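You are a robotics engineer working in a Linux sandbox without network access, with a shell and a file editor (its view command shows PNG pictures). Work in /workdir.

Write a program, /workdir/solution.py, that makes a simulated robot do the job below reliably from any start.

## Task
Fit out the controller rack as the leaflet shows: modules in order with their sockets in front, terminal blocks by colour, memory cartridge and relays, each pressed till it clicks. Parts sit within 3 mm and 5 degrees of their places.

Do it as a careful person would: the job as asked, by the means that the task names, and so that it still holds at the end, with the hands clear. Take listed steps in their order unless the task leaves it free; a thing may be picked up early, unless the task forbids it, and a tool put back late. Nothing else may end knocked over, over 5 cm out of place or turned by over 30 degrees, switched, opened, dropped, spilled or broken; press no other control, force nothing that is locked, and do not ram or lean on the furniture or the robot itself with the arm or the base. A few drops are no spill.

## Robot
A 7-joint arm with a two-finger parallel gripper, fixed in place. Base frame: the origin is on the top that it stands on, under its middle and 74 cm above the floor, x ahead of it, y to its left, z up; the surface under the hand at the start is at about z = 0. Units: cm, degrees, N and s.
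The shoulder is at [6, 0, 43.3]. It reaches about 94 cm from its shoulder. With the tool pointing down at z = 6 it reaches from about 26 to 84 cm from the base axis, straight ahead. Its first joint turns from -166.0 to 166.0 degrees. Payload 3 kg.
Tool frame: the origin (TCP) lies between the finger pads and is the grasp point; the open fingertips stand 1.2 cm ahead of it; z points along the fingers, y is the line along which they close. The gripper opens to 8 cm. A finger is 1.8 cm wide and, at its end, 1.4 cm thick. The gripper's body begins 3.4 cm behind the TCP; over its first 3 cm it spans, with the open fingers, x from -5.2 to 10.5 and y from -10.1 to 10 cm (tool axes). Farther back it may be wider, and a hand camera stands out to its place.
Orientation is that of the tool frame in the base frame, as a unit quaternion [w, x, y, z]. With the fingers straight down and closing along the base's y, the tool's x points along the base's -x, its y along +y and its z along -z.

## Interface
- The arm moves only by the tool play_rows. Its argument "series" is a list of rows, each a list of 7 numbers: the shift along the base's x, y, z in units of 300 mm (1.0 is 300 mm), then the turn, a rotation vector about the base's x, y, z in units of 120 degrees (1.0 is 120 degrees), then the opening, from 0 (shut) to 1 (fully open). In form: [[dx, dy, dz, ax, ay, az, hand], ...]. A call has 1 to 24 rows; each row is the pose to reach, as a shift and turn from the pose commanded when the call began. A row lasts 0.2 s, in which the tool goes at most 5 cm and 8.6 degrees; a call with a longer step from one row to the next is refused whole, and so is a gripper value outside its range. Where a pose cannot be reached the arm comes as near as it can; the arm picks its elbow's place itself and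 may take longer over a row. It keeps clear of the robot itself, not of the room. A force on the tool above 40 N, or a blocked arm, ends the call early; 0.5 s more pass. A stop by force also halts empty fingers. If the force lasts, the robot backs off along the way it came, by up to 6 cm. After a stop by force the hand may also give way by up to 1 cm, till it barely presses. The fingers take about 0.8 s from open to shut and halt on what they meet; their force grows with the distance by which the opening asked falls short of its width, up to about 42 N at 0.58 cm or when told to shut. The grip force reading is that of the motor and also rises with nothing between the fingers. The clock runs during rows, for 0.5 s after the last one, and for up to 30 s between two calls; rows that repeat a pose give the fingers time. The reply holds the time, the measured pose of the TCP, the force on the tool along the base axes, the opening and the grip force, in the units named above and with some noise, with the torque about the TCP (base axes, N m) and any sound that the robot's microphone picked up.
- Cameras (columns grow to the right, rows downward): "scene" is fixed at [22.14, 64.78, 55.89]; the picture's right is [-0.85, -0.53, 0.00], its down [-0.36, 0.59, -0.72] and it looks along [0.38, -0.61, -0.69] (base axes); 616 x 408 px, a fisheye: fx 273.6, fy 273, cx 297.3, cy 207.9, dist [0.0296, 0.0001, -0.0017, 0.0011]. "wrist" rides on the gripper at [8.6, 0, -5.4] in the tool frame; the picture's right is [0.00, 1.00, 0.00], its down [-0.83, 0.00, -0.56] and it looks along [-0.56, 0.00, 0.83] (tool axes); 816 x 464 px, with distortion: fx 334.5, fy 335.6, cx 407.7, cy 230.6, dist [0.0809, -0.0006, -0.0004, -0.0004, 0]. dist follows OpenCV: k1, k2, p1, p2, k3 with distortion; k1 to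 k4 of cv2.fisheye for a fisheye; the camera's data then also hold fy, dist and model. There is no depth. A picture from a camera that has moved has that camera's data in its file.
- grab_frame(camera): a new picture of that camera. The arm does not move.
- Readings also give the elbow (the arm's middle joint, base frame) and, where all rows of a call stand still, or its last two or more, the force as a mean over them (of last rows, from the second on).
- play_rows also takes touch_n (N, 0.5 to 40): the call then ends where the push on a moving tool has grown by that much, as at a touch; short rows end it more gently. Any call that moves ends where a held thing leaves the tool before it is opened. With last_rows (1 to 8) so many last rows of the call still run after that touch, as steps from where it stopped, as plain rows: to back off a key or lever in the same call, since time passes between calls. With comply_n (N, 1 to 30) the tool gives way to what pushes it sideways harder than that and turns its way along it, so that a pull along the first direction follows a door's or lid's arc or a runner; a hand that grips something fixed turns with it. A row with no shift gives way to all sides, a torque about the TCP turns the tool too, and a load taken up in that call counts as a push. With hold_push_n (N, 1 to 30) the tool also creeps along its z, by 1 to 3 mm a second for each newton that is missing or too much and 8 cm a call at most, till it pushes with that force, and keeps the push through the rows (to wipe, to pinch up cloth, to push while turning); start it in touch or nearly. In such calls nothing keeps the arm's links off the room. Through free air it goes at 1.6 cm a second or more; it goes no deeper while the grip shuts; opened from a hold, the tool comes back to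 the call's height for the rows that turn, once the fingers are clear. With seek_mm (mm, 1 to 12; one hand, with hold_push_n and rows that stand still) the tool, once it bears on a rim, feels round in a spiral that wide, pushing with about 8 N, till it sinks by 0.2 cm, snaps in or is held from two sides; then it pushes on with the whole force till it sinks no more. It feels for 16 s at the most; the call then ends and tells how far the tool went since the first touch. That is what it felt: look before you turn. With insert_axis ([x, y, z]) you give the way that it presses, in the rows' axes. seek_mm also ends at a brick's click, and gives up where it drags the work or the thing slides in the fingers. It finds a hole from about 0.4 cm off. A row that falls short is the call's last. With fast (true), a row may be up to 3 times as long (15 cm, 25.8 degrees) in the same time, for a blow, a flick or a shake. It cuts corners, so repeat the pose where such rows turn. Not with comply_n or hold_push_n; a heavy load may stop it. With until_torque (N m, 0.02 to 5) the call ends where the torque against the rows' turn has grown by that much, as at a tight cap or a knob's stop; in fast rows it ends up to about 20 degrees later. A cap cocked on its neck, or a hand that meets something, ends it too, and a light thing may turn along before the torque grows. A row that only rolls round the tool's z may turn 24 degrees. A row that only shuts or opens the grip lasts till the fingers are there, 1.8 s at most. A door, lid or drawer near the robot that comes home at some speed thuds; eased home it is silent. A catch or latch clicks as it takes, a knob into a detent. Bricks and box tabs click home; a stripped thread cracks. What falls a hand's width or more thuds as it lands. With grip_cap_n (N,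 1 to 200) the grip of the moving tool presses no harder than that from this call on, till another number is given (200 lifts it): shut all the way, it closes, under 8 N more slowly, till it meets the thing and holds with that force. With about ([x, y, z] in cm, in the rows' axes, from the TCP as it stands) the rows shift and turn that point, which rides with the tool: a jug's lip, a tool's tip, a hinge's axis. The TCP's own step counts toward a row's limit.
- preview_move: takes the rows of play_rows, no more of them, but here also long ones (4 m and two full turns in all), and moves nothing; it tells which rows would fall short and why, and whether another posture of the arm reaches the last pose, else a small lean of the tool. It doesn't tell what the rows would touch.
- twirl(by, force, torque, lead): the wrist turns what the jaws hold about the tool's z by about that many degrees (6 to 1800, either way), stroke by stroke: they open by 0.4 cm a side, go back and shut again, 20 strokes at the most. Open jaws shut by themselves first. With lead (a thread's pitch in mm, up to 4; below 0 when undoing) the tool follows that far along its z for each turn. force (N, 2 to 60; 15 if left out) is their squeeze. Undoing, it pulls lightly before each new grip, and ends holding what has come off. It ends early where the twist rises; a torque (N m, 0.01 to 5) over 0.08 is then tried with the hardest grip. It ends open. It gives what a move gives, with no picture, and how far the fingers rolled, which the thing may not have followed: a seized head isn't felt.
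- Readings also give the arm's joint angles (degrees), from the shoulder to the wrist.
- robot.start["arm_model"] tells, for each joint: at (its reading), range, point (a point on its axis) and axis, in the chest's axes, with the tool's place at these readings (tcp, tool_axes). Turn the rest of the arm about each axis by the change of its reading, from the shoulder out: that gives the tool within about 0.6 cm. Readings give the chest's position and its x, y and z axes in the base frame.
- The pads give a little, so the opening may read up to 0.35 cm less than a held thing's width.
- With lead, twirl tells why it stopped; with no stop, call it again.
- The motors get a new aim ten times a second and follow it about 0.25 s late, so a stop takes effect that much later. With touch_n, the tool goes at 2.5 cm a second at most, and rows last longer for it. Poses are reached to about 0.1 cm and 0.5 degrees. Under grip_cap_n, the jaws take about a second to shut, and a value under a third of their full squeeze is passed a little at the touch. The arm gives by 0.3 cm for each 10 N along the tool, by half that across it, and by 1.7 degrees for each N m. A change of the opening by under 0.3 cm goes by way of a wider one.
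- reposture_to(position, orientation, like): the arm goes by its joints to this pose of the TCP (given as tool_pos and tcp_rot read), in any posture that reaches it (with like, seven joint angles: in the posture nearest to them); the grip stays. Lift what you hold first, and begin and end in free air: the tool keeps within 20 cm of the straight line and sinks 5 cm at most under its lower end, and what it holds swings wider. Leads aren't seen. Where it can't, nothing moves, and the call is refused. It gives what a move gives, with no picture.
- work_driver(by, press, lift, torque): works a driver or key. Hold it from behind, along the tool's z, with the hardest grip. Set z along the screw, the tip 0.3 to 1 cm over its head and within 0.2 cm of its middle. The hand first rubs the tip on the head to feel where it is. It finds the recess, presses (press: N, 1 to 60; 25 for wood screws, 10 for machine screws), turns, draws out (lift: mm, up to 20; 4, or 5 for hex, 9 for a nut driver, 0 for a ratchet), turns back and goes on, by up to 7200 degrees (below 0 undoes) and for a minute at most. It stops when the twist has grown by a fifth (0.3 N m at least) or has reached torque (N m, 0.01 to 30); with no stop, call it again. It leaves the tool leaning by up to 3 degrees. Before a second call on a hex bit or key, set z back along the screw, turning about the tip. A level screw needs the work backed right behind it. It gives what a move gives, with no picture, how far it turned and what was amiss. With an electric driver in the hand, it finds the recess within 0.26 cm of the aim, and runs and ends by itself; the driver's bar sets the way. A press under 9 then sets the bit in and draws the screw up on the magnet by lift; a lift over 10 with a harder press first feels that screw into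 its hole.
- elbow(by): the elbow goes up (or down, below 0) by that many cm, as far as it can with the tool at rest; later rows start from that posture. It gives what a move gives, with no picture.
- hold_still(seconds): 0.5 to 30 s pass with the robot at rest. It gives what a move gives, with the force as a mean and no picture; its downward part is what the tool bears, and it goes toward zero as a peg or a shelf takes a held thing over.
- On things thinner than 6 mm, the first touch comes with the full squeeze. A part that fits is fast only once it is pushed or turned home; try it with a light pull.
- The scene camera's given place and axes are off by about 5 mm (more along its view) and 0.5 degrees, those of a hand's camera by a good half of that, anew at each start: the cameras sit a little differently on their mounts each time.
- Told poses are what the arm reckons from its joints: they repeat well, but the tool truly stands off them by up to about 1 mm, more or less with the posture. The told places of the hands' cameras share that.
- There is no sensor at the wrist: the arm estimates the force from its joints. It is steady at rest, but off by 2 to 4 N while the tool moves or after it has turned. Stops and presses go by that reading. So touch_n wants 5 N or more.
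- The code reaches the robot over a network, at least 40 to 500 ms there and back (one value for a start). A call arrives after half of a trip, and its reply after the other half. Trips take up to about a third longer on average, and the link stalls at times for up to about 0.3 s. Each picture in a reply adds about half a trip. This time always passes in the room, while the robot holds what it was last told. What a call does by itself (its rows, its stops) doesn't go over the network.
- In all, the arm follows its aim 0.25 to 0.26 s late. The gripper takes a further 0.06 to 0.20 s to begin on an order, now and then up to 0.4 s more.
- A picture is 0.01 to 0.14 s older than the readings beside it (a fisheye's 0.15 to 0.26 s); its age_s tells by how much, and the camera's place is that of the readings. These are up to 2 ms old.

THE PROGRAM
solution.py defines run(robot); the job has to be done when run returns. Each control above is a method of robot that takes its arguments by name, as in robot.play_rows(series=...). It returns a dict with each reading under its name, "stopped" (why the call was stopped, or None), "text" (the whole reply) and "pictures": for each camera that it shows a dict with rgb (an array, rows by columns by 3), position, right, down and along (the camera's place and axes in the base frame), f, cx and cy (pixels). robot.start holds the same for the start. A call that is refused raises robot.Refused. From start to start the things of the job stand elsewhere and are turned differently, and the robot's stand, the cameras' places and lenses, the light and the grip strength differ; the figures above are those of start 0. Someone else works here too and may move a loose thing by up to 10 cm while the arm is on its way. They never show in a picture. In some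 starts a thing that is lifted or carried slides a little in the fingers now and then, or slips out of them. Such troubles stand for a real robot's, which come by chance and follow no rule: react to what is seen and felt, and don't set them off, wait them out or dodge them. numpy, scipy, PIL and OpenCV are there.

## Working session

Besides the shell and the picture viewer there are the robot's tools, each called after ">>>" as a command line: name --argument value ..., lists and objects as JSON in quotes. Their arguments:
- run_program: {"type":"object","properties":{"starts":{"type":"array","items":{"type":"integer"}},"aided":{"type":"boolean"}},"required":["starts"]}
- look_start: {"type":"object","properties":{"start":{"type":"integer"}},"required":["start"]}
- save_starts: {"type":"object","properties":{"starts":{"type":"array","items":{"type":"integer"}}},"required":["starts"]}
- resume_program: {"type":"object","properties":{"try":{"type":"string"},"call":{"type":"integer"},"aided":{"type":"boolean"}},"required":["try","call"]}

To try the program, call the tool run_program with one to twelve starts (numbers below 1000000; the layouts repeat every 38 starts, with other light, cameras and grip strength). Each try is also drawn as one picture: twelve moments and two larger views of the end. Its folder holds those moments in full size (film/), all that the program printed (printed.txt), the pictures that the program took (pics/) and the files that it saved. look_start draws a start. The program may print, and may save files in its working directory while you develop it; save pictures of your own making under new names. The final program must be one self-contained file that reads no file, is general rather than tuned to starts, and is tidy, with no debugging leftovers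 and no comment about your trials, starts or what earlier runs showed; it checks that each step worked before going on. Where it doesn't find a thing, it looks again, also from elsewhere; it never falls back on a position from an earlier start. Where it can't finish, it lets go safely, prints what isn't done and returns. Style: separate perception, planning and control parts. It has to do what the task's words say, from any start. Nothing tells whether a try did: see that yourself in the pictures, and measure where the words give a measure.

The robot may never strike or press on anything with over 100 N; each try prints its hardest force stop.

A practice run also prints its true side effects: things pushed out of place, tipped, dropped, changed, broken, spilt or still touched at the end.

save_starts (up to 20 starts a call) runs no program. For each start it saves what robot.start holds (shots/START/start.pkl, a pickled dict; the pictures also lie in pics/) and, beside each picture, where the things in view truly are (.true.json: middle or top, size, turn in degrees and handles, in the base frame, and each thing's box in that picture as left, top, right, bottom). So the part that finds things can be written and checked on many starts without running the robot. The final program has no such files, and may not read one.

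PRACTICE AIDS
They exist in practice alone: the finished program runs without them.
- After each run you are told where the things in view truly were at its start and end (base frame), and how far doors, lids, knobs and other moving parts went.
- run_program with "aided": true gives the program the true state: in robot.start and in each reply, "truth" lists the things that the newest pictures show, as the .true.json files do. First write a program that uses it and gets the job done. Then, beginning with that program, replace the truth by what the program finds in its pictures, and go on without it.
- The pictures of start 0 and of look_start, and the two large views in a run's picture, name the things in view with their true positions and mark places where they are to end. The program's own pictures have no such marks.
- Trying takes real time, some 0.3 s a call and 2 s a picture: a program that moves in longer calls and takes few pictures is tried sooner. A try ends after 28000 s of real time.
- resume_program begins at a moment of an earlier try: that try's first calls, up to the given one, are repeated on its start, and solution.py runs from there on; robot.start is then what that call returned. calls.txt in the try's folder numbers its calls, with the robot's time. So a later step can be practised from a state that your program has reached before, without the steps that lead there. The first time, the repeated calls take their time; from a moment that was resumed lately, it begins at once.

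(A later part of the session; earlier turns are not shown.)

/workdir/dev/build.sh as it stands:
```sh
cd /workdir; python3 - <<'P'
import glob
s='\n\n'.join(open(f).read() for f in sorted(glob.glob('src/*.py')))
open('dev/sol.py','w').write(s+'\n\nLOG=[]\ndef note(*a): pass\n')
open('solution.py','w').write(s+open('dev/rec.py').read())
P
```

```bash
cd /workdir; f() { grep -v "^look\|  rack\|check\|slid?\|heard: snap\|   down\|   push\|swing short" $1 | sed 's/  */ /g' | cut -c1-105; }; f runs/018_start51/debug.txt | grep -B12 -A10 "MISSED\|LET GO" | head -75
```

```text
 in hand 1.60 [-0.05 0. 0.04] [ 0.02 0.99 -0. ]
plan blue terminal block 1.3 True [0. 0. 2.4] [0. 1. 0.] [ 0. 0. -1.] 2.5 [ 84. 64. -0. 71. 0. 45. -14.]
plan blue terminal block 1.1 True [0. 0. 2.4] [0. 1. 0.] [ 0. 0. -1.] 2.5 [ 84. 64. -0. 71. 0. 45. -15.]
 grip 1.43 1.50 [ 0.02 -0.03 -0.02] [-0.5 0.1 0.5]
deliver blue terminal block 1.1 True [22.42 53.55 11.59] [ 73. 35. -0. 123. -0. 23. -17.]
DROP at [22.41 53.55 11.65]
SLIPPED blue terminal block [22.43 53.54 15.62] 0.0
record blue terminal block 1.28 47 [21.6 53.59 8.87] [-0. 0. 97.]
plan blue terminal block 1.3 True [0. 0. 2.4] [0. 1. 0.] [ 0. 0. -1.] 2.5 [ 74. 29. -0. 125. 0. 26. -23.]
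record blue terminal block 1.18 42 [22.33 52.87 8.57] [76. 59. 81.]
plan blue terminal block 24.3 False [0. 0.95 1.26] [-0. 0. -1.] [ 0. -1. 0.] 3.5 [ 74. 27. -1. 137. -0. 1
 grip 1.43 2.53 [ 0.03 -0.03 -0.02] [-0.6 -1. -0.6]
MISSED blue terminal block [ 0.03 -0.04 -0.03]
plan blue terminal block 24.6 False [0.04 0.95 1.26] [0. 0. 1.] [-0.14 -0.99 0. ] 3.5 [ 74. 28. -1. 131. 
record blue terminal block 1.17 37 [22.25 54.53 9.57] [ 123. -118. 57.]
plan blue terminal block 31.4 False [0.19 0. 0.77] [0. 1. 0.] [-0.64 0. 0.77] 2.5 [122. 39. -36. 135. 29.
record blue terminal block 1.15 40 [22.09 52.82 9.09] [-124. -118. 26.]
plan blue terminal block 36.1 False [-0.19 0. 0.17] [-0. -1. 0.] [0.64 0. 0.77] 2.5 [ 37. 40. 14. 130. -7
record blue terminal block 1.09 50 [22.35 52.19 8.86] [-0. 0. 89.]
plan blue terminal block 2.0 True [0. 0. 2.4] [1. 0. 0.] [ 0. 0. -1.] 3.7 [ 73. 28. -0. 127. 0. 25. 73.]
record blue terminal block 1.22 35 [21.32 53.63 8.84] [-127. -128. 0.]
plan blue terminal block 33.5 False [0.19 0. 0.47] [0. 1. 0.] [-0.64 0. 0.77] 2.5 [ 78. 56. -0. 74. -8. 8
record blue terminal block 1.15 61 [22.03 56.38 8.95] [ 2. 3. -88.]
plan blue terminal block 1.8 True [-0.04 0. 2.4 ] [0. 1. 0.] [ 0.14 0. -0.99] 2.5 [ 74. 34. -0. 114. -1. 
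record blue terminal block 1.15 47 [22.1 55.51 9.14] [ 98. 36. 105.]
plan blue terminal block 23.4 False [0.94 0.08 1.26] [0. 0. 1.] [-0.96 -0.28 0. ] 3.5 [ 78. 47. -0. 89. -
record blue terminal block 1.14 43 [22.23 56.14 9.47] [-116. -92. -34.]
plan blue terminal block 26.1 False [0.25 0. 1.13] [0. 1. 0.] [-0.82 0. 0.57] 2.5 [ 72. 42. 0. 98. 4. 58.
 grip 0.0 1.50 [-0.04 -0. -0. ] [ 0.9 -0.4 1.2]
MISSED blue terminal block [-0.04 -0.01 -0.01]
plan blue terminal block 26.9 False [0.99 0. 1.13] [-0. -1. -0.] [-0.82 0. 0.57] 2.5 [72. 42. 0. 97. 4. 5
record blue terminal block 1.16 44 [22.31 53.59 8.51] [ 72. -72. -66.]
plan blue terminal block 12.4 True [0. 0.82 2.32] [1. 0. 0.] [ 0. -0.57 -0.82] 3.7 [ 96. 41. -2. 116. -73
record blue terminal block 1.25 32 [20.72 53.51 8.64] [-74. 63. -81.]
plan blue terminal block 13.7 True [ 0. -1.21 2.23] [1. 0. 0.] [ 0. 0.86 -0.52] 3.7 [ 65. 40. 1. 103. 24.
record blue terminal block 1.25 28 [23.67 53.78 9.08] [ 86. -38. 33.]
plan blue terminal block 23.6 False [0.92 0.12 1.26] [0. 0. 1.] [-0.91 -0.41 0. ] 3.5 [ 64. 34. 2. 115. 2
 grip 0.0 2.53 [ 0.01 0.02 -0.03] [ 0.3 -0.3 0. ]
MISSED blue terminal block [ 0.01 0.02 -0.04]
plan blue terminal block 23.8 False [0.92 0.12 1.26] [-0. 0. -1.] [-0.91 -0.41 0. ] 3.5 [ 64. 34. 2. 115.
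record blue terminal block 1.07 54 [22.03 53.61 8.72] [-55. -80. 54.]
plan blue terminal block 24.9 False [ 0. -0.95 1.26] [ 0. 0. -1.] [0. 1. 0.] 3.5 [ 60. 29. 7. 138. -22. -
record blue terminal block 1.10 50 [22.22 54.09 8.76] [68. 54. 84.]
plan blue terminal block 11.7 True [0. 1.18 2.27] [1. 0. 0.] [ 0. -0.77 -0.64] 3.7 [ 62. 33. 2. 118. 45. 
record blue terminal block 1.14 46 [21.8 53.31 9.02] [16. 25. 88.]
plan blue terminal block 2.1 True [0. 0.04 2.4 ] [1. 0. 0.] [ 0. -0.14 -0.99] 3.7 [ 67. 35. 1. 111. 19. 4
record blue terminal block 1.27 29 [21.2 53.72 9.38] [ 123. -124. 43.]
plan blue terminal block 31.2 False [0.19 0. 1.07] [0. 1. 0.] [-0.64 0. 0.77] 2.5 [ 96. 34. -7. 134. 57. 
record blue terminal block 1.11 42 [21.74 51.78 9.65] [ 73. -117. 48.]
--
plan blue terminal block 1.0 True [0. 0. 2.4] [0. 1. 0.] [ 0. 0. -1.] 2.5 [ 70. 31. 1. 119. 11. 37. -27.]
 grip 1.48 1.50 [0.11 0.02 0.01] [ 4.5 -0.6 1.5]
deliver blue terminal block 0.9 True [22.42 53.6 13.24] [ 73. 33. -0. 123. -0. 25. -17.]
 in hand 1.19 [-0.56 -0.03 0.7 ] [ 0.1 -4.38 -0.12]
deliver blue terminal block 0.8 True [22.39 53.1 13.98] [ 73. 32. -0. 121. -2. 31. -15.]
 in hand 1.21 [-0. -0. 0.] [ 0.06 0.06 -0.01]
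 seek [-0.1 0.09 -0.01] [1.3 0.3 2.8] 1
plan memory cartridge 9.1 False [ 0. -0.04 2.3 ] [-1. -0. -0.] [ 0. 0.14 -0.99] 3.2 [ 58. 42. 2. 117. 17.
plan memory cartridge 9.1 False [ 0. -0.04 2.3 ] [-1. -0. -0.] [ 0. 0.14 -0.99] 3.2 [ 58. 42. 2. 116. 17.
 grip 2.13 2.20 [-0. -0.02 -0.02] [-0.2 0. -1.1]
deliver memory cartridge 8.8 False [ 6.05 59.01 4.48] [ 88. 49. 1. 107. 10. 30. -145.]
 in hand 1.64 [-0.63 0.01 0.24] [-0. 35.1 0.01]
LET GO memory cartridge
 [436 play_rows: row 3: touch]
record memory cartridge 1.51 29 [ 5.91 58.97 1.36] [ 0. 0. 135.]
plan memory cartridge 0.8 True [0. 0. 2.3] [0. 1. 0.] [ 0. 0. -1.] 2.2 [ 90. 43. -0. 114. 0. 23. -45.]
plan memory cartridge 0.5 True [0. 0. 2.3] [0. 1. 0.] [ 0. 0. -1.] 2.2 [ 90. 43. -0. 114. 0. 23. -45.]
 grip 1.13 1.20 [-0.02 0.03 -0.04] [-0.3 2.6 0.4]
deliver memory cartridge 0.6 True [22.42 57.02 12.97] [ 74. 36. -0. 116. 0. 28. -16.]
 in hand 1.82 [-0.02 0.01 0.02] [-0.01 -0.05 0.01]
plan relay K1 1.5 True [0.08 0. 3.69] [0. 1. 0.] [-0.28 0. -0.96] 3.8 [ 48. 32. 0. 130. 3. 33. 3.]
plan relay K1 1.3 True [0.08 0. 3.69] [0. 1. 0.] [-0.28 0. -0.96] 3.8 [ 48. 32. 0. 130. 2. 33. 3.]
 grip 2.76 2.80 [ 0.01 0.03 -0.03] [-0.7 0.4 1.5]
```

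```bash
cd /workdir; grep "DROP\|SLIP\|^deliver\|not conf\|seek\|^record" runs/018_start46/debug.txt | sed 's/  */ /g; s/ terminal//; s/ module//' | awk '/^deliver/{sub(/\] \[.*/,"]")} {print}' | cut -c1-80 | sed -n '14,100p' | paste - - | cut -c1-150
```

```text
deliver power supply 0.4 True [14.05 60.41 8.83]	SLIPPED power supply [19.82 55.23 14.93] 0.0
record relay K2 1.36 48 [22.61 34.53 1.1 ] [-76. 65. 76.]	record power supply 1.68 44 [22.31 27.12 2.89] [ 63. -79. -79.]
record input 1.64 21 [16.08 31.52 3.1 ] [ -0. -0. -76.]	record yellow block 1.58 16 [19.76 23.37 1.26] [ -0. 0. 159.]
deliver power supply 14.7 False [-2.03 48.95 6. ]	deliver power supply 14.9 False [-3.95 49.75 6. ]
DROP at [ 1.32 48.44 14.36]	SLIPPED power supply [ 1.28 48.46 18.31] 0.0
record power supply 1.34 40 [-10.11 40.65 3.1 ] [167. -67. 0.]	deliver power supply 23.9 False [-3.95 49.64 4.02]
DROP at [-8.19 46.94 8.46]	SLIPPED power supply [-8.14 46.92 12.49] 0.0
record power supply 1.17 117 [-15.02 42.74 1.6 ] [ 71. -68. 71.]	record power supply 1.77 15 [-15.19 42.49 1.6 ] [-2. 90. 2.]
deliver power supply 3.1 True [14.05 61.75 6.97]	deliver power supply 2.6 True [14.07 61.83 6.96]
DROP at [14.06 61.83 7.02]	SLIPPED power supply [14.08 61.79 11.03] 0.0
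record power supply 1.66 25 [14.05 60.46 5.1 ] [ -0. 0. -91.]	SLIPPED power supply [14.04 60.4 12.79] 4.78
record power supply 1.67 27 [14.76 56.37 3.6 ] [-67. 70. 67.]	deliver power supply 4.8 True [14.05 60.93 8.63]
 seek [0.2 0.37 0.63] [-2.8 -0.8 7. ] 0	deliver power supply 4.4 True [14.06 60.88 8.66]
 seek [0.26 0.18 0.64] [-2.2 1. 7.9] 0	deliver power supply 4.2 True [14.07 60.92 8.61]
 seek [0.24 0.34 0.61] [-2.6 2.3 9.6] 0	deliver power supply 11.3 False [-3.93 59.54 7.2 ]
deliver power supply 10.6 False [-3.93 59.69 6.52]	record power supply 1.63 16 [-3.95 59.06 3.1 ] [ 127. -127. 0.]
deliver power supply 24.8 False [-3.95 49.65 5.32]	deliver power supply 13.9 False [-5.66 48.74 5.98]
DROP at [-5.21 49.06 7.31]	SLIPPED power supply [-5.24 49.07 11.34] 0.0
record power supply 1.67 27 [-6.41 50.37 2.89] [ 41. -101. -101.]	SLIPPED power supply [-10.7 54.66 8.44] 0.0
record power supply 1.65 27 [-9.17 53.26 2.89] [85. 35. 35.]	record power supply 1.55 15 [-9.17 53.27 2.89] [ 42. -101. -101.]
deliver power supply 4.8 True [15.85 60.42 8.65]	DROP at [-13.4 57.59 11.49]
SLIPPED power supply [-13.44 57.57 15.44] 0.0	record power supply 1.62 27 [-11.98 56.26 2.89] [85. 35. 35.]
not confirmed power supply	record power supply 1.58 31 [-4.96 53.32 2.89] [87. 25. 25.]
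record power supply 1.54 16 [-4.93 53.36 2.89] [ 31. -110. -110.]	deliver power supply 4.9 True [15.85 60.42 8.62]
DROP at [16.05 62.62 11.79]	SLIPPED power supply [16.08 62.64 15.77] 0.0
record power supply 1.56 27 [ 7.49 67.12 1.73] [-120. 21. 119.]	record red block 1.50 28 [ 6.21 61.94 0.75] [90. 3. 3.]
deliver power supply 2.8 True [14.05 61.83 6.97]	DROP at [14.01 61.86 10.96]
SLIPPED power supply [14.05 61.8 14.99] 0.0	record red block 1.19 115 [ 4.9 64.1 0.75] [90. 9. 9.]
record power supply 1.18 90 [ 3.99 60.38 4.57] [ -6. -124. -123.]	record relay K1 1.41 33 [20. 45.6 2.43] [-0. 0. 98.]
not confirmed power supply	record power supply 1.23 66 [ 3.97 60.24 3.71] [109. 3. 2.]
record power supply 1.49 16 [ 3.93 60.25 3.65] [-71. -2. 3.]	deliver power supply 3.8 True [11.6 60.42 6.89]
record relay K1 1.44 26 [20.36 45.08 2.43] [ -0. 0. 100.]	deliver power supply 3.5 True [11.58 60.42 6.86]
deliver power supply 3.6 True [11.55 60.42 6.71]	deliver power supply 11.2 False [-3.95 52.52 5.12]
deliver power supply 0.3 True [14.05 60.43 8.85]	deliver processor 0.5 True [14.05 56.91 14. ]
deliver input 0.3 True [14.05 53.67 14.02]	deliver output 0.3 True [14.04 50.27 14.06]
SLIPPED output [15.76 57.25 15.16] 0.0	record blue block 1.47 40 [ 5.7 78.37 1.27] [ 0. 0. 138.]
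record relay K1 1.66 30 [20.76 45.15 2.43] [-0. 0. 98.]	record output 1.62 34 [10.06 71.57 1.6 ] [ -7. -90. -7.]
deliver output 11.7 False [-4.78 53.86 5.45]	deliver output 0.3 True [14.04 50.24 14.02]
deliver safety 1.0 True [14.04 46.96 14.61]	record relay K1 1.58 22 [20.43 44.73 2.43] [-0. 0. 98.]
deliver red block 23.7 False [-3.95 56.03 3.91]	deliver red block 23.5 False [-3.95 56.03 3.88]
deliver red block 23.5 False [-3.95 56.03 3.89]	deliver red block 23.6 False [-3.75 52.84 3.91]
deliver red block 10.7 True [13.69 60.42 11.44]	deliver red block 8.3 True [14.05 60.42 11.81]
 seek [ 0.01 -0.05 -0.11] [-0.1 0.4 -2.2] 1	deliver blue block 1.5 True [12.45 53.67 11.63]
deliver green block 0.9 True [12.45 50.24 13.18]	
```

```bash
cd /workdir && sh dev/build.sh && wc -l src/*.py && cat src/a_models.py
```

```text
  336 src/a_models.py
  601 src/b_perception.py
  383 src/c_planning.py
   98 src/d_control.py
  346 src/e_job.py
 1764 total
"""Fits out the controller rack: modules, terminal blocks, memory cartridge and relays.

Sections: geometry, models, perception, planning, control, the job.
Lengths are in cm and angles in degrees. A pose is a 4x4 matrix, in the base frame unless named otherwise.
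"""
import copy
import functools
import itertools
from typing import NamedTuple

import cv2
import numpy as np
from scipy.optimize import least_squares
from scipy.spatial.transform import Rotation

# ======================================================================================
# Geometry
# ======================================================================================

X, Y, Z = np.eye(3)
CORNER_SIGNS = np.array(list(itertools.product((-1.0, 1.0), repeat=3)))


def turn(vector):
    """Rotation matrix of a rotation vector."""
    return Rotation.from_rotvec(vector, degrees=True).as_matrix()


def turn_vector(rotation):
    return Rotation.from_matrix(rotation).as_rotvec(degrees=True)


def make_pose(rotation=np.eye(3), position=(0, 0, 0)):
    """A pose, or a stack of poses where a stack of rotations or positions is given."""
    pose = np.zeros((*np.broadcast_shapes(np.shape(rotation)[:-2], np.shape(position)[:-1]), 4, 4))
    pose[..., :3, :3], pose[..., :3, 3], pose[..., 3, 3] = rotation, position, 1
    return pose


def shifted(pose, offset):
    """The pose moved along the base axes."""
    return make_pose(pose[..., :3, :3], pose[..., :3, 3] + offset)


def invert(pose):
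    return make_pose(pose[:3, :3].T, -pose[:3, :3].T @ pose[:3, 3])


def apply(pose, points):
    return np.asarray(points, float) @ pose[:3, :3].T + pose[:3, 3]


def length(vectors):
    return np.linalg.norm(vectors, axis=-1)


def unit(vectors):
    return vectors / (length(vectors)[..., None] + 1e-12)


def angle_between(a, b):
    return np.degrees(np.arccos(np.clip((a * b).sum(-1), -1, 1)))


def pose_gap(a, b, point=(0, 0, 0)):
    """Distance (at a point given in their own frame) and angle between two poses."""
    return length(apply(a, point) - apply(b, point)), length(turn_vector(a[:3, :3] @ b[:3, :3].T))


def levelled(pose):
    """The pose set upright on the table."""
    return make_pose(turn(Z * np.degrees(np.arctan2(pose[1, 0], pose[0, 0]))), pose[:3, 3] * (1, 1, 0))


def ramp(value, zero, one):
    return np.clip((value - zero) / (one - zero), 0, 1)


HALF_TURN = make_pose(turn(Z * 180))
BOTH_ENDS = np.array([np.eye(4), HALF_TURN])


# ======================================================================================
# Models
# ======================================================================================

RED, ORANGE, YELLOW, GREEN, BLUE, LIGHT, DARK, BLACK, SHADE, TABLE, ANY = range(11)
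PRINT_THICKNESS = 0.06


def box(x, y, z, tone=ANY, rounding=0.0):
    """A box of one tone; each extent is a (from, to) pair or a half width about zero."""
    spans = np.array([(-e, e) if np.isscalar(e) else sorted(e) for e in (x, y, z)], float)
    return spans.mean(1), (spans[:, 1] - spans[:, 0]) / 2, tone, rounding


class Shape:
    """Boxes in a common frame. The first is the body; very thin ones stand for prints and openings."""

    def __init__(self, boxes):
        self.boxes = list(boxes)
        self.centres, self.halves, self.tones, self.roundings = map(np.array, zip(*self.boxes))
        self.solid = 2 * self.halves.min(1) > PRINT_THICKNESS
        low, high = (self.centres - self.halves).min(0), (self.centres + self.halves).max(0)
        self.middle, self.size, self.radius = (low + high) / 2, high - low, length(high - low) / 2
        self.corners = (self.centres[:, None] + CORNER_SIGNS * self.halves[:, None])[self.solid].reshape(-1, 3)
        self._edges = None

    def trace(self, origin, rays):
        """Distance along each ray to the first box that it hits (inf for none), and that box's tone."""
        inverse = (1 / np.where(abs(rays) < 1e-9, 1e-9, rays)).astype(np.float32)
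        enter, leave = np.float32(0), np.float32(np.inf)
        for axis in range(3):
            middle = (self.centres[:, axis, None] - origin[axis]).astype(np.float32) * inverse[:, axis]
            half = self.halves[:, axis, None].astype(np.float32) * abs(inverse[:, axis])
            enter, leave = np.maximum(enter, middle - half), np.minimum(leave, middle + half)
        depths = np.where(enter < leave, enter, np.inf)
        depth = depths.min(0)
        return depth, np.where(np.isfinite(depth), self.tones[depths.argmin(0)], ANY)

    def edges(self):
        """Short pieces of all edges: middles, half spans, the two faces' normals and the rounding."""
        if self._edges is None:
            pieces = []
            step = np.clip(self.radius / 7, 0.3, 0.8)
            for (centre, half, tone, rounding), solid in zip(self.boxes, self.solid):
                if not solid and tone == ANY:
                    continue
                thin = half.argmin()
                facing = np.eye(3)[thin] * np.sign(centre[thin] - self.centres[0, thin])
                for along, one, other in itertools.product(range(3), (-1, 1), (-1, 1)):
                    first, second = np.eye(3)[along - 1] * one, np.eye(3)[along - 2] * other
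                    middle = centre + (first + second) * half
                    if not solid:
                        if along == thin or (first + second) @ facing < 0:
                            continue
                        first = second = facing
                    reach = half[along] - min(0.12, half[along] / 2)
                    count = max(1, round(2 * reach / step))
                    span = np.eye(3)[along] * reach / count
                    pieces += [(middle + span * (2 * k + 1 - count), span, first, second, rounding)
                               for k in range(count)]
            self._edges = [np.array(column) for column in zip(*pieces)]
        return self._edges

    def resting(self, rotation, place, level):
        """The pose with this rotation that has its middle over `place` and its lowest corner at `level`."""
        middle = rotation @ self.middle
        lowest = (self.corners @ rotation[2]).min()
        return make_pose(rotation, (place[0] - middle[0], place[1] - middle[1], level - lowest))


class Thing:
    """A shape somewhere in the room; the pose is None while its place is unknown."""

    def __init__(self, shape, pose=None):
        self.shape, self.pose = shape, pose

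    @property
    def middle(self):
        return apply(self.pose, self.shape.middle)

    def trace(self, origin, rays):
        depth, tone = np.full(len(rays), np.inf), np.full(len(rays), ANY)
        offset = self.middle - origin
        near = offset @ offset - np.maximum(rays @ offset, 0) ** 2 < self.shape.radius ** 2
        if near.any():
            depth[near], tone[near] = self.shape.trace(apply(invert(self.pose), origin), rays[near] @ self.pose[:3, :3])
        return depth, tone


class Part(Thing):
    """A thing to be fitted. Its frame lies under its middle, and `seat` is where that goes in the rack."""

    def __init__(self, name, shape, seat, reversible, push):
        super().__init__(shape)
        self.name, self.seat, self.reversible = name, np.array(seat), reversible
        self.push = push  # N, enough to make it click
        self.seated = False
        self.sighting = np.inf  # effective distance from which its pose was measured
        self.seen_in = None
        self.last_place = None
        self.disturbed = False  # it has left the place where it stood, and may lie in any way

    def lose(self):
        if self.pose is not None:
            self.last_place, self.pose, self.disturbed = self.middle * (1, 1, 0), None, True

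    def seats(self, rack_pose):
        return rack_pose @ make_pose(position=self.seat) @ BOTH_ENDS[:2 if self.reversible else 1]


def module_shape(tone, socket_width, socket_length):
    return Shape([box(1.6, 2.9, (0, 6.2), tone, 0.05),
                  box(1.39, (-0.39, 2.6), (6.19, 6.21), DARK),
                  box(socket_width / 2, (SOCKET_Y - socket_length / 2, SOCKET_Y + socket_length / 2),
                      (6.19, 6.205), SHADE),
                  box(1.3, (-2.91, -2.89), (4.6, 5.4), LIGHT),
                  box(1.1, (-2.91, -2.89), (0.9, 3.7)),
                  box(0.8, (-0.5, 2.3), (-0.005, 0.01), SHADE)])


def block_shape(tone):
    return Shape([box(1.35, 0.75, (0.6, 2.5), tone, 0.12),
                  box(1.09, 0.49, (0, 0.65), tone, 0.04),
                  box(1.1, 0.62, (2.49, 2.505))]
                 + [box((x - 0.16, x + 0.16), 0.16, (2.49, 2.53), ORANGE) for x in (-0.9, -0.3, 0.3, 0.9)])


# The rack's x runs from slot 1 to the relays, and its y from the front to the back.
SLOT_X = -10.4 + 3.4 * np.arange(5)
RELAY_X = (7.0, 11.2)
SOCKET_Y = -1.6
BACKPLANE_TOP, MODULE_TOP = 1.4, 7.6
RIM_HEIGHT = 0.52  # a part that stops higher above its seat has not entered the socket
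RESTING_LEVELS = (0, 0.37, BACKPLANE_TOP, 2.0, MODULE_TOP)

RACK = Shape([box(13.97, 5.17, (0, 0.37), LIGHT, 0.08),
              box((-12.4, 5.2), (-4.2, 3.4), (0.35, BACKPLANE_TOP), DARK, 0.19)]
             + [box((x - 0.7, x + 0.7), (-0.4, 2.2), (BACKPLANE_TOP, 2.05), DARK, 0.06) for x in SLOT_X]
             + [box((x - 1.385, x + 1.385), 3.18, (0.35, 1.95), DARK) for x in RELAY_X]
             + [box((x - 0.74, x + 0.74), 0.95, (1.94, 1.955), SHADE) for x in RELAY_X])
CARTRIDGE = Shape([box(1.1, 0.6, (0.72, 2.7), BLACK, 0.19),
                   box(0.76, 0.44, (0, 0.75), ANY, 0.04),
                   box(0.82, 0.365, (2.69, 2.72), LIGHT)])
RELAY = Shape([box(1.1, 1.4, (0.95, 4.1), ORANGE, 0.15),
               box(1.1, 1.4, (0.6, 0.97), BLACK, 0.02),
               box(0.72, 0.88, (0, 0.62)),
               box(0.3, 0.6, (4.09, 4.12), LIGHT)])

# The leaflet's frame lies in its leaning sheet, at the middle of the lower edge.
LEAFLET_LEAN = turn(X * 62)
LEAFLET = Shape([box(21, (0, 29.7), (-0.2, 0), LIGHT)])
LEAFLET_FOOT = Shape([box(21, (0, 2), (0, 0.1), LIGHT), box(24, (-3, 0), (0, 0.1), TABLE),
                      box((-24, -21), (0, 1), (0, 0.1), TABLE), box((21, 24), (0, 1), (0, 0.1), TABLE),
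                      box(24, (2, 3), (0, 0.1))])
LEAFLET_WITH_STAND = Shape([box(21.4, (-0.3, 30.3), (-1, 0.5)), box(16, (0, 25), (-11, 0)), box(16, (0, 17), (-17, 0))])

TABLE_TOP = Shape([box(150, 150, (-10, 0))])

# The robot's own stand: mounting plate, column, foot and first link.
ROBOT_STAND = Shape([box((-20, 15), (-12.7, 21.8), (6.5, 10.1)), box(9.5, 9.5, (0, 6.5)),
                     box((-10, 13.5), 8, (10, 25)), box((0.5, 11.5), 5.5, (25, 50))])


def make_steps():
    """The leaflet's steps in order; the parts of one step may go in any order."""
    layout = (("power supply", RED, "red"), ("processor", LIGHT, None), ("input", BLUE, "blue"),
              ("output", GREEN, "green"), ("safety", YELLOW, "yellow"))
    modules, blocks, cartridges = [], [], []
    for x, (name, tone, colour) in zip(SLOT_X, layout):
        shape = module_shape(tone, 2.27, 1.08) if colour else module_shape(tone, 1.62, 0.96)
        modules.append(Part(f"{name} module", shape, (x, 0, BACKPLANE_TOP), False, 16))
        if colour:
            blocks.append(Part(f"{colour} terminal block", block_shape(tone), (x, SOCKET_Y, MODULE_TOP - 0.6),
                               True, 10))
        else:
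            cartridges.append(Part("memory cartridge", CARTRIDGE, (x, SOCKET_Y, MODULE_TOP - 0.7), True, 10))
    relays = [Part(f"relay K{k + 1}", RELAY, (x, 0, BACKPLANE_TOP), True, 17) for k, x in enumerate(RELAY_X)]
    return [[module] for module in modules] + [blocks, cartridges, relays]


# The hand in the tool frame, with a little room to spare: its body, its cable, a bracket, the camera and the wrist.
HAND = Shape([box(1.9, 10.3, (-10.2, -3.3)), box(2.3, 7.5, (-10.2, -3.25)), box(3.2, 4.5, (-11, -7)),
              box(0.7, (4, 10.6), (-12, -7)), box((-5.3, -2), 1.7, (-10, -4.5)),
              box((7.4, 9.8), 1.7, (-8.5, -4.6)), box((2, 10.7), 1.7, (-10, -5.6)), box(4.7, (-9, 4.7), (-16, -10))])
FINGER = Shape([box(0.9, (0, 1.5), (-0.65, 1.2)), box(1.0, (0.6, 2.1), (-2.0, -0.65)),
                box(1.05, (0.9, 2.65), (-3.4, -2.0))])
FULL_OPENING = 8.0
PAD_AHEAD = 0.3  # from the TCP to the middle of the pads
GRIP_GIVE = 0.45  # by which the opening may read less than a held part's width


def finger_poses(tool, opening):
    outward = make_pose(position=np.multiply.outer(opening, Y / 2))
    return [tool @ side @ outward for side in BOTH_ENDS]


UPRIGHT = np.eye(3)
ON_A_SIDE = [turn(X * 90), turn(Y * 90), turn(X * -90), turn(Y * -90)]
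UPSIDE_DOWN = turn(X * 180)


def quarter_turns_from_upright(pose):
    return int(round(angle_between(pose[:3, 2], Z) / 90))


def leans(pose):
    return abs(pose[2, :3]).max() < 0.999


def nearest_rest(rotation):
    """The nearest rotation that has one of its axes upright."""
    axis = rotation[:, abs(rotation[2]).argmax()]
    up = axis * np.sign(axis[2])
    return turn(unit(np.cross(up, Z)) * angle_between(up, Z)) @ rotation


class Obstacles:
    """The solid boxes of some things and the table, to measure clearances against."""

    def __init__(self, things):
        things = [*things, Thing(TABLE_TOP, np.eye(4))]
        self.centres = np.vstack([apply(thing.pose, thing.shape.centres[thing.shape.solid]) for thing in things])
        self.halves = np.vstack([thing.shape.halves[thing.shape.solid] for thing in things])
        self.axes = np.array([thing.pose[:3, :3].T for thing in things for _ in range(thing.shape.solid.sum())])

    def distances(self, points):
        """From each point to each box."""
        local = (points @ self.axes.reshape(-1, 3).T).reshape(*points.shape[:-1], -1, 3)
        return length(np.maximum(abs(local - (self.axes @ self.centres[..., None])[..., 0]) - self.halves, 0))

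    def clearance(self, shape, poses, enough):
        """The gap to the nearest box (below zero where they overlap) at each pose, by separating axes."""
        axes, halves = poses[:, :3, :3].swapaxes(1, 2), shape.halves[shape.solid]
        centres = shape.centres[shape.solid] @ axes + poses[:, None, :3, 3]
        pose, own, other = np.nonzero(self.distances(centres) - length(halves)[:, None] < enough)
        first, second = axes[pose], self.axes[other]
        crossed = unit(np.cross(first[:, :, None], second[:, None]).reshape(-1, 9, 3) + 1e-6)
        normals = np.concatenate([first, second, crossed], axis=1)
        gaps = (abs(normals @ (self.centres[other] - centres[pose, own])[..., None])
                - abs(normals @ first.swapaxes(1, 2)) @ halves[own][..., None]
                - abs(normals @ second.swapaxes(1, 2)) @ self.halves[other][..., None])
        least = np.full(len(poses), float(enough))
        np.minimum.at(least, pose, gaps.max(axis=(1, 2)))
        return least

    def hand_clearance(self, tools, openings, enough):
        fingers = [self.clearance(FINGER, pose, enough) for pose in finger_poses(tools, openings)]
        return np.min([self.clearance(HAND, tools, enough), *fingers], axis=0)

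    def arm_clearance(self, tools, joint_points):
        """The same for the wrist and the forearm, taken as balls."""
        elbows, wrists = joint_points[:, 3], joint_points[:, 5]
        balls = np.stack([tools[:, :3, 3] - 22 * tools[:, :3, 2], wrists, 0.7 * wrists + 0.3 * elbows], 1)
        return (self.distances(balls).min(2) - (7, 8.5, 9)).min(1)
```

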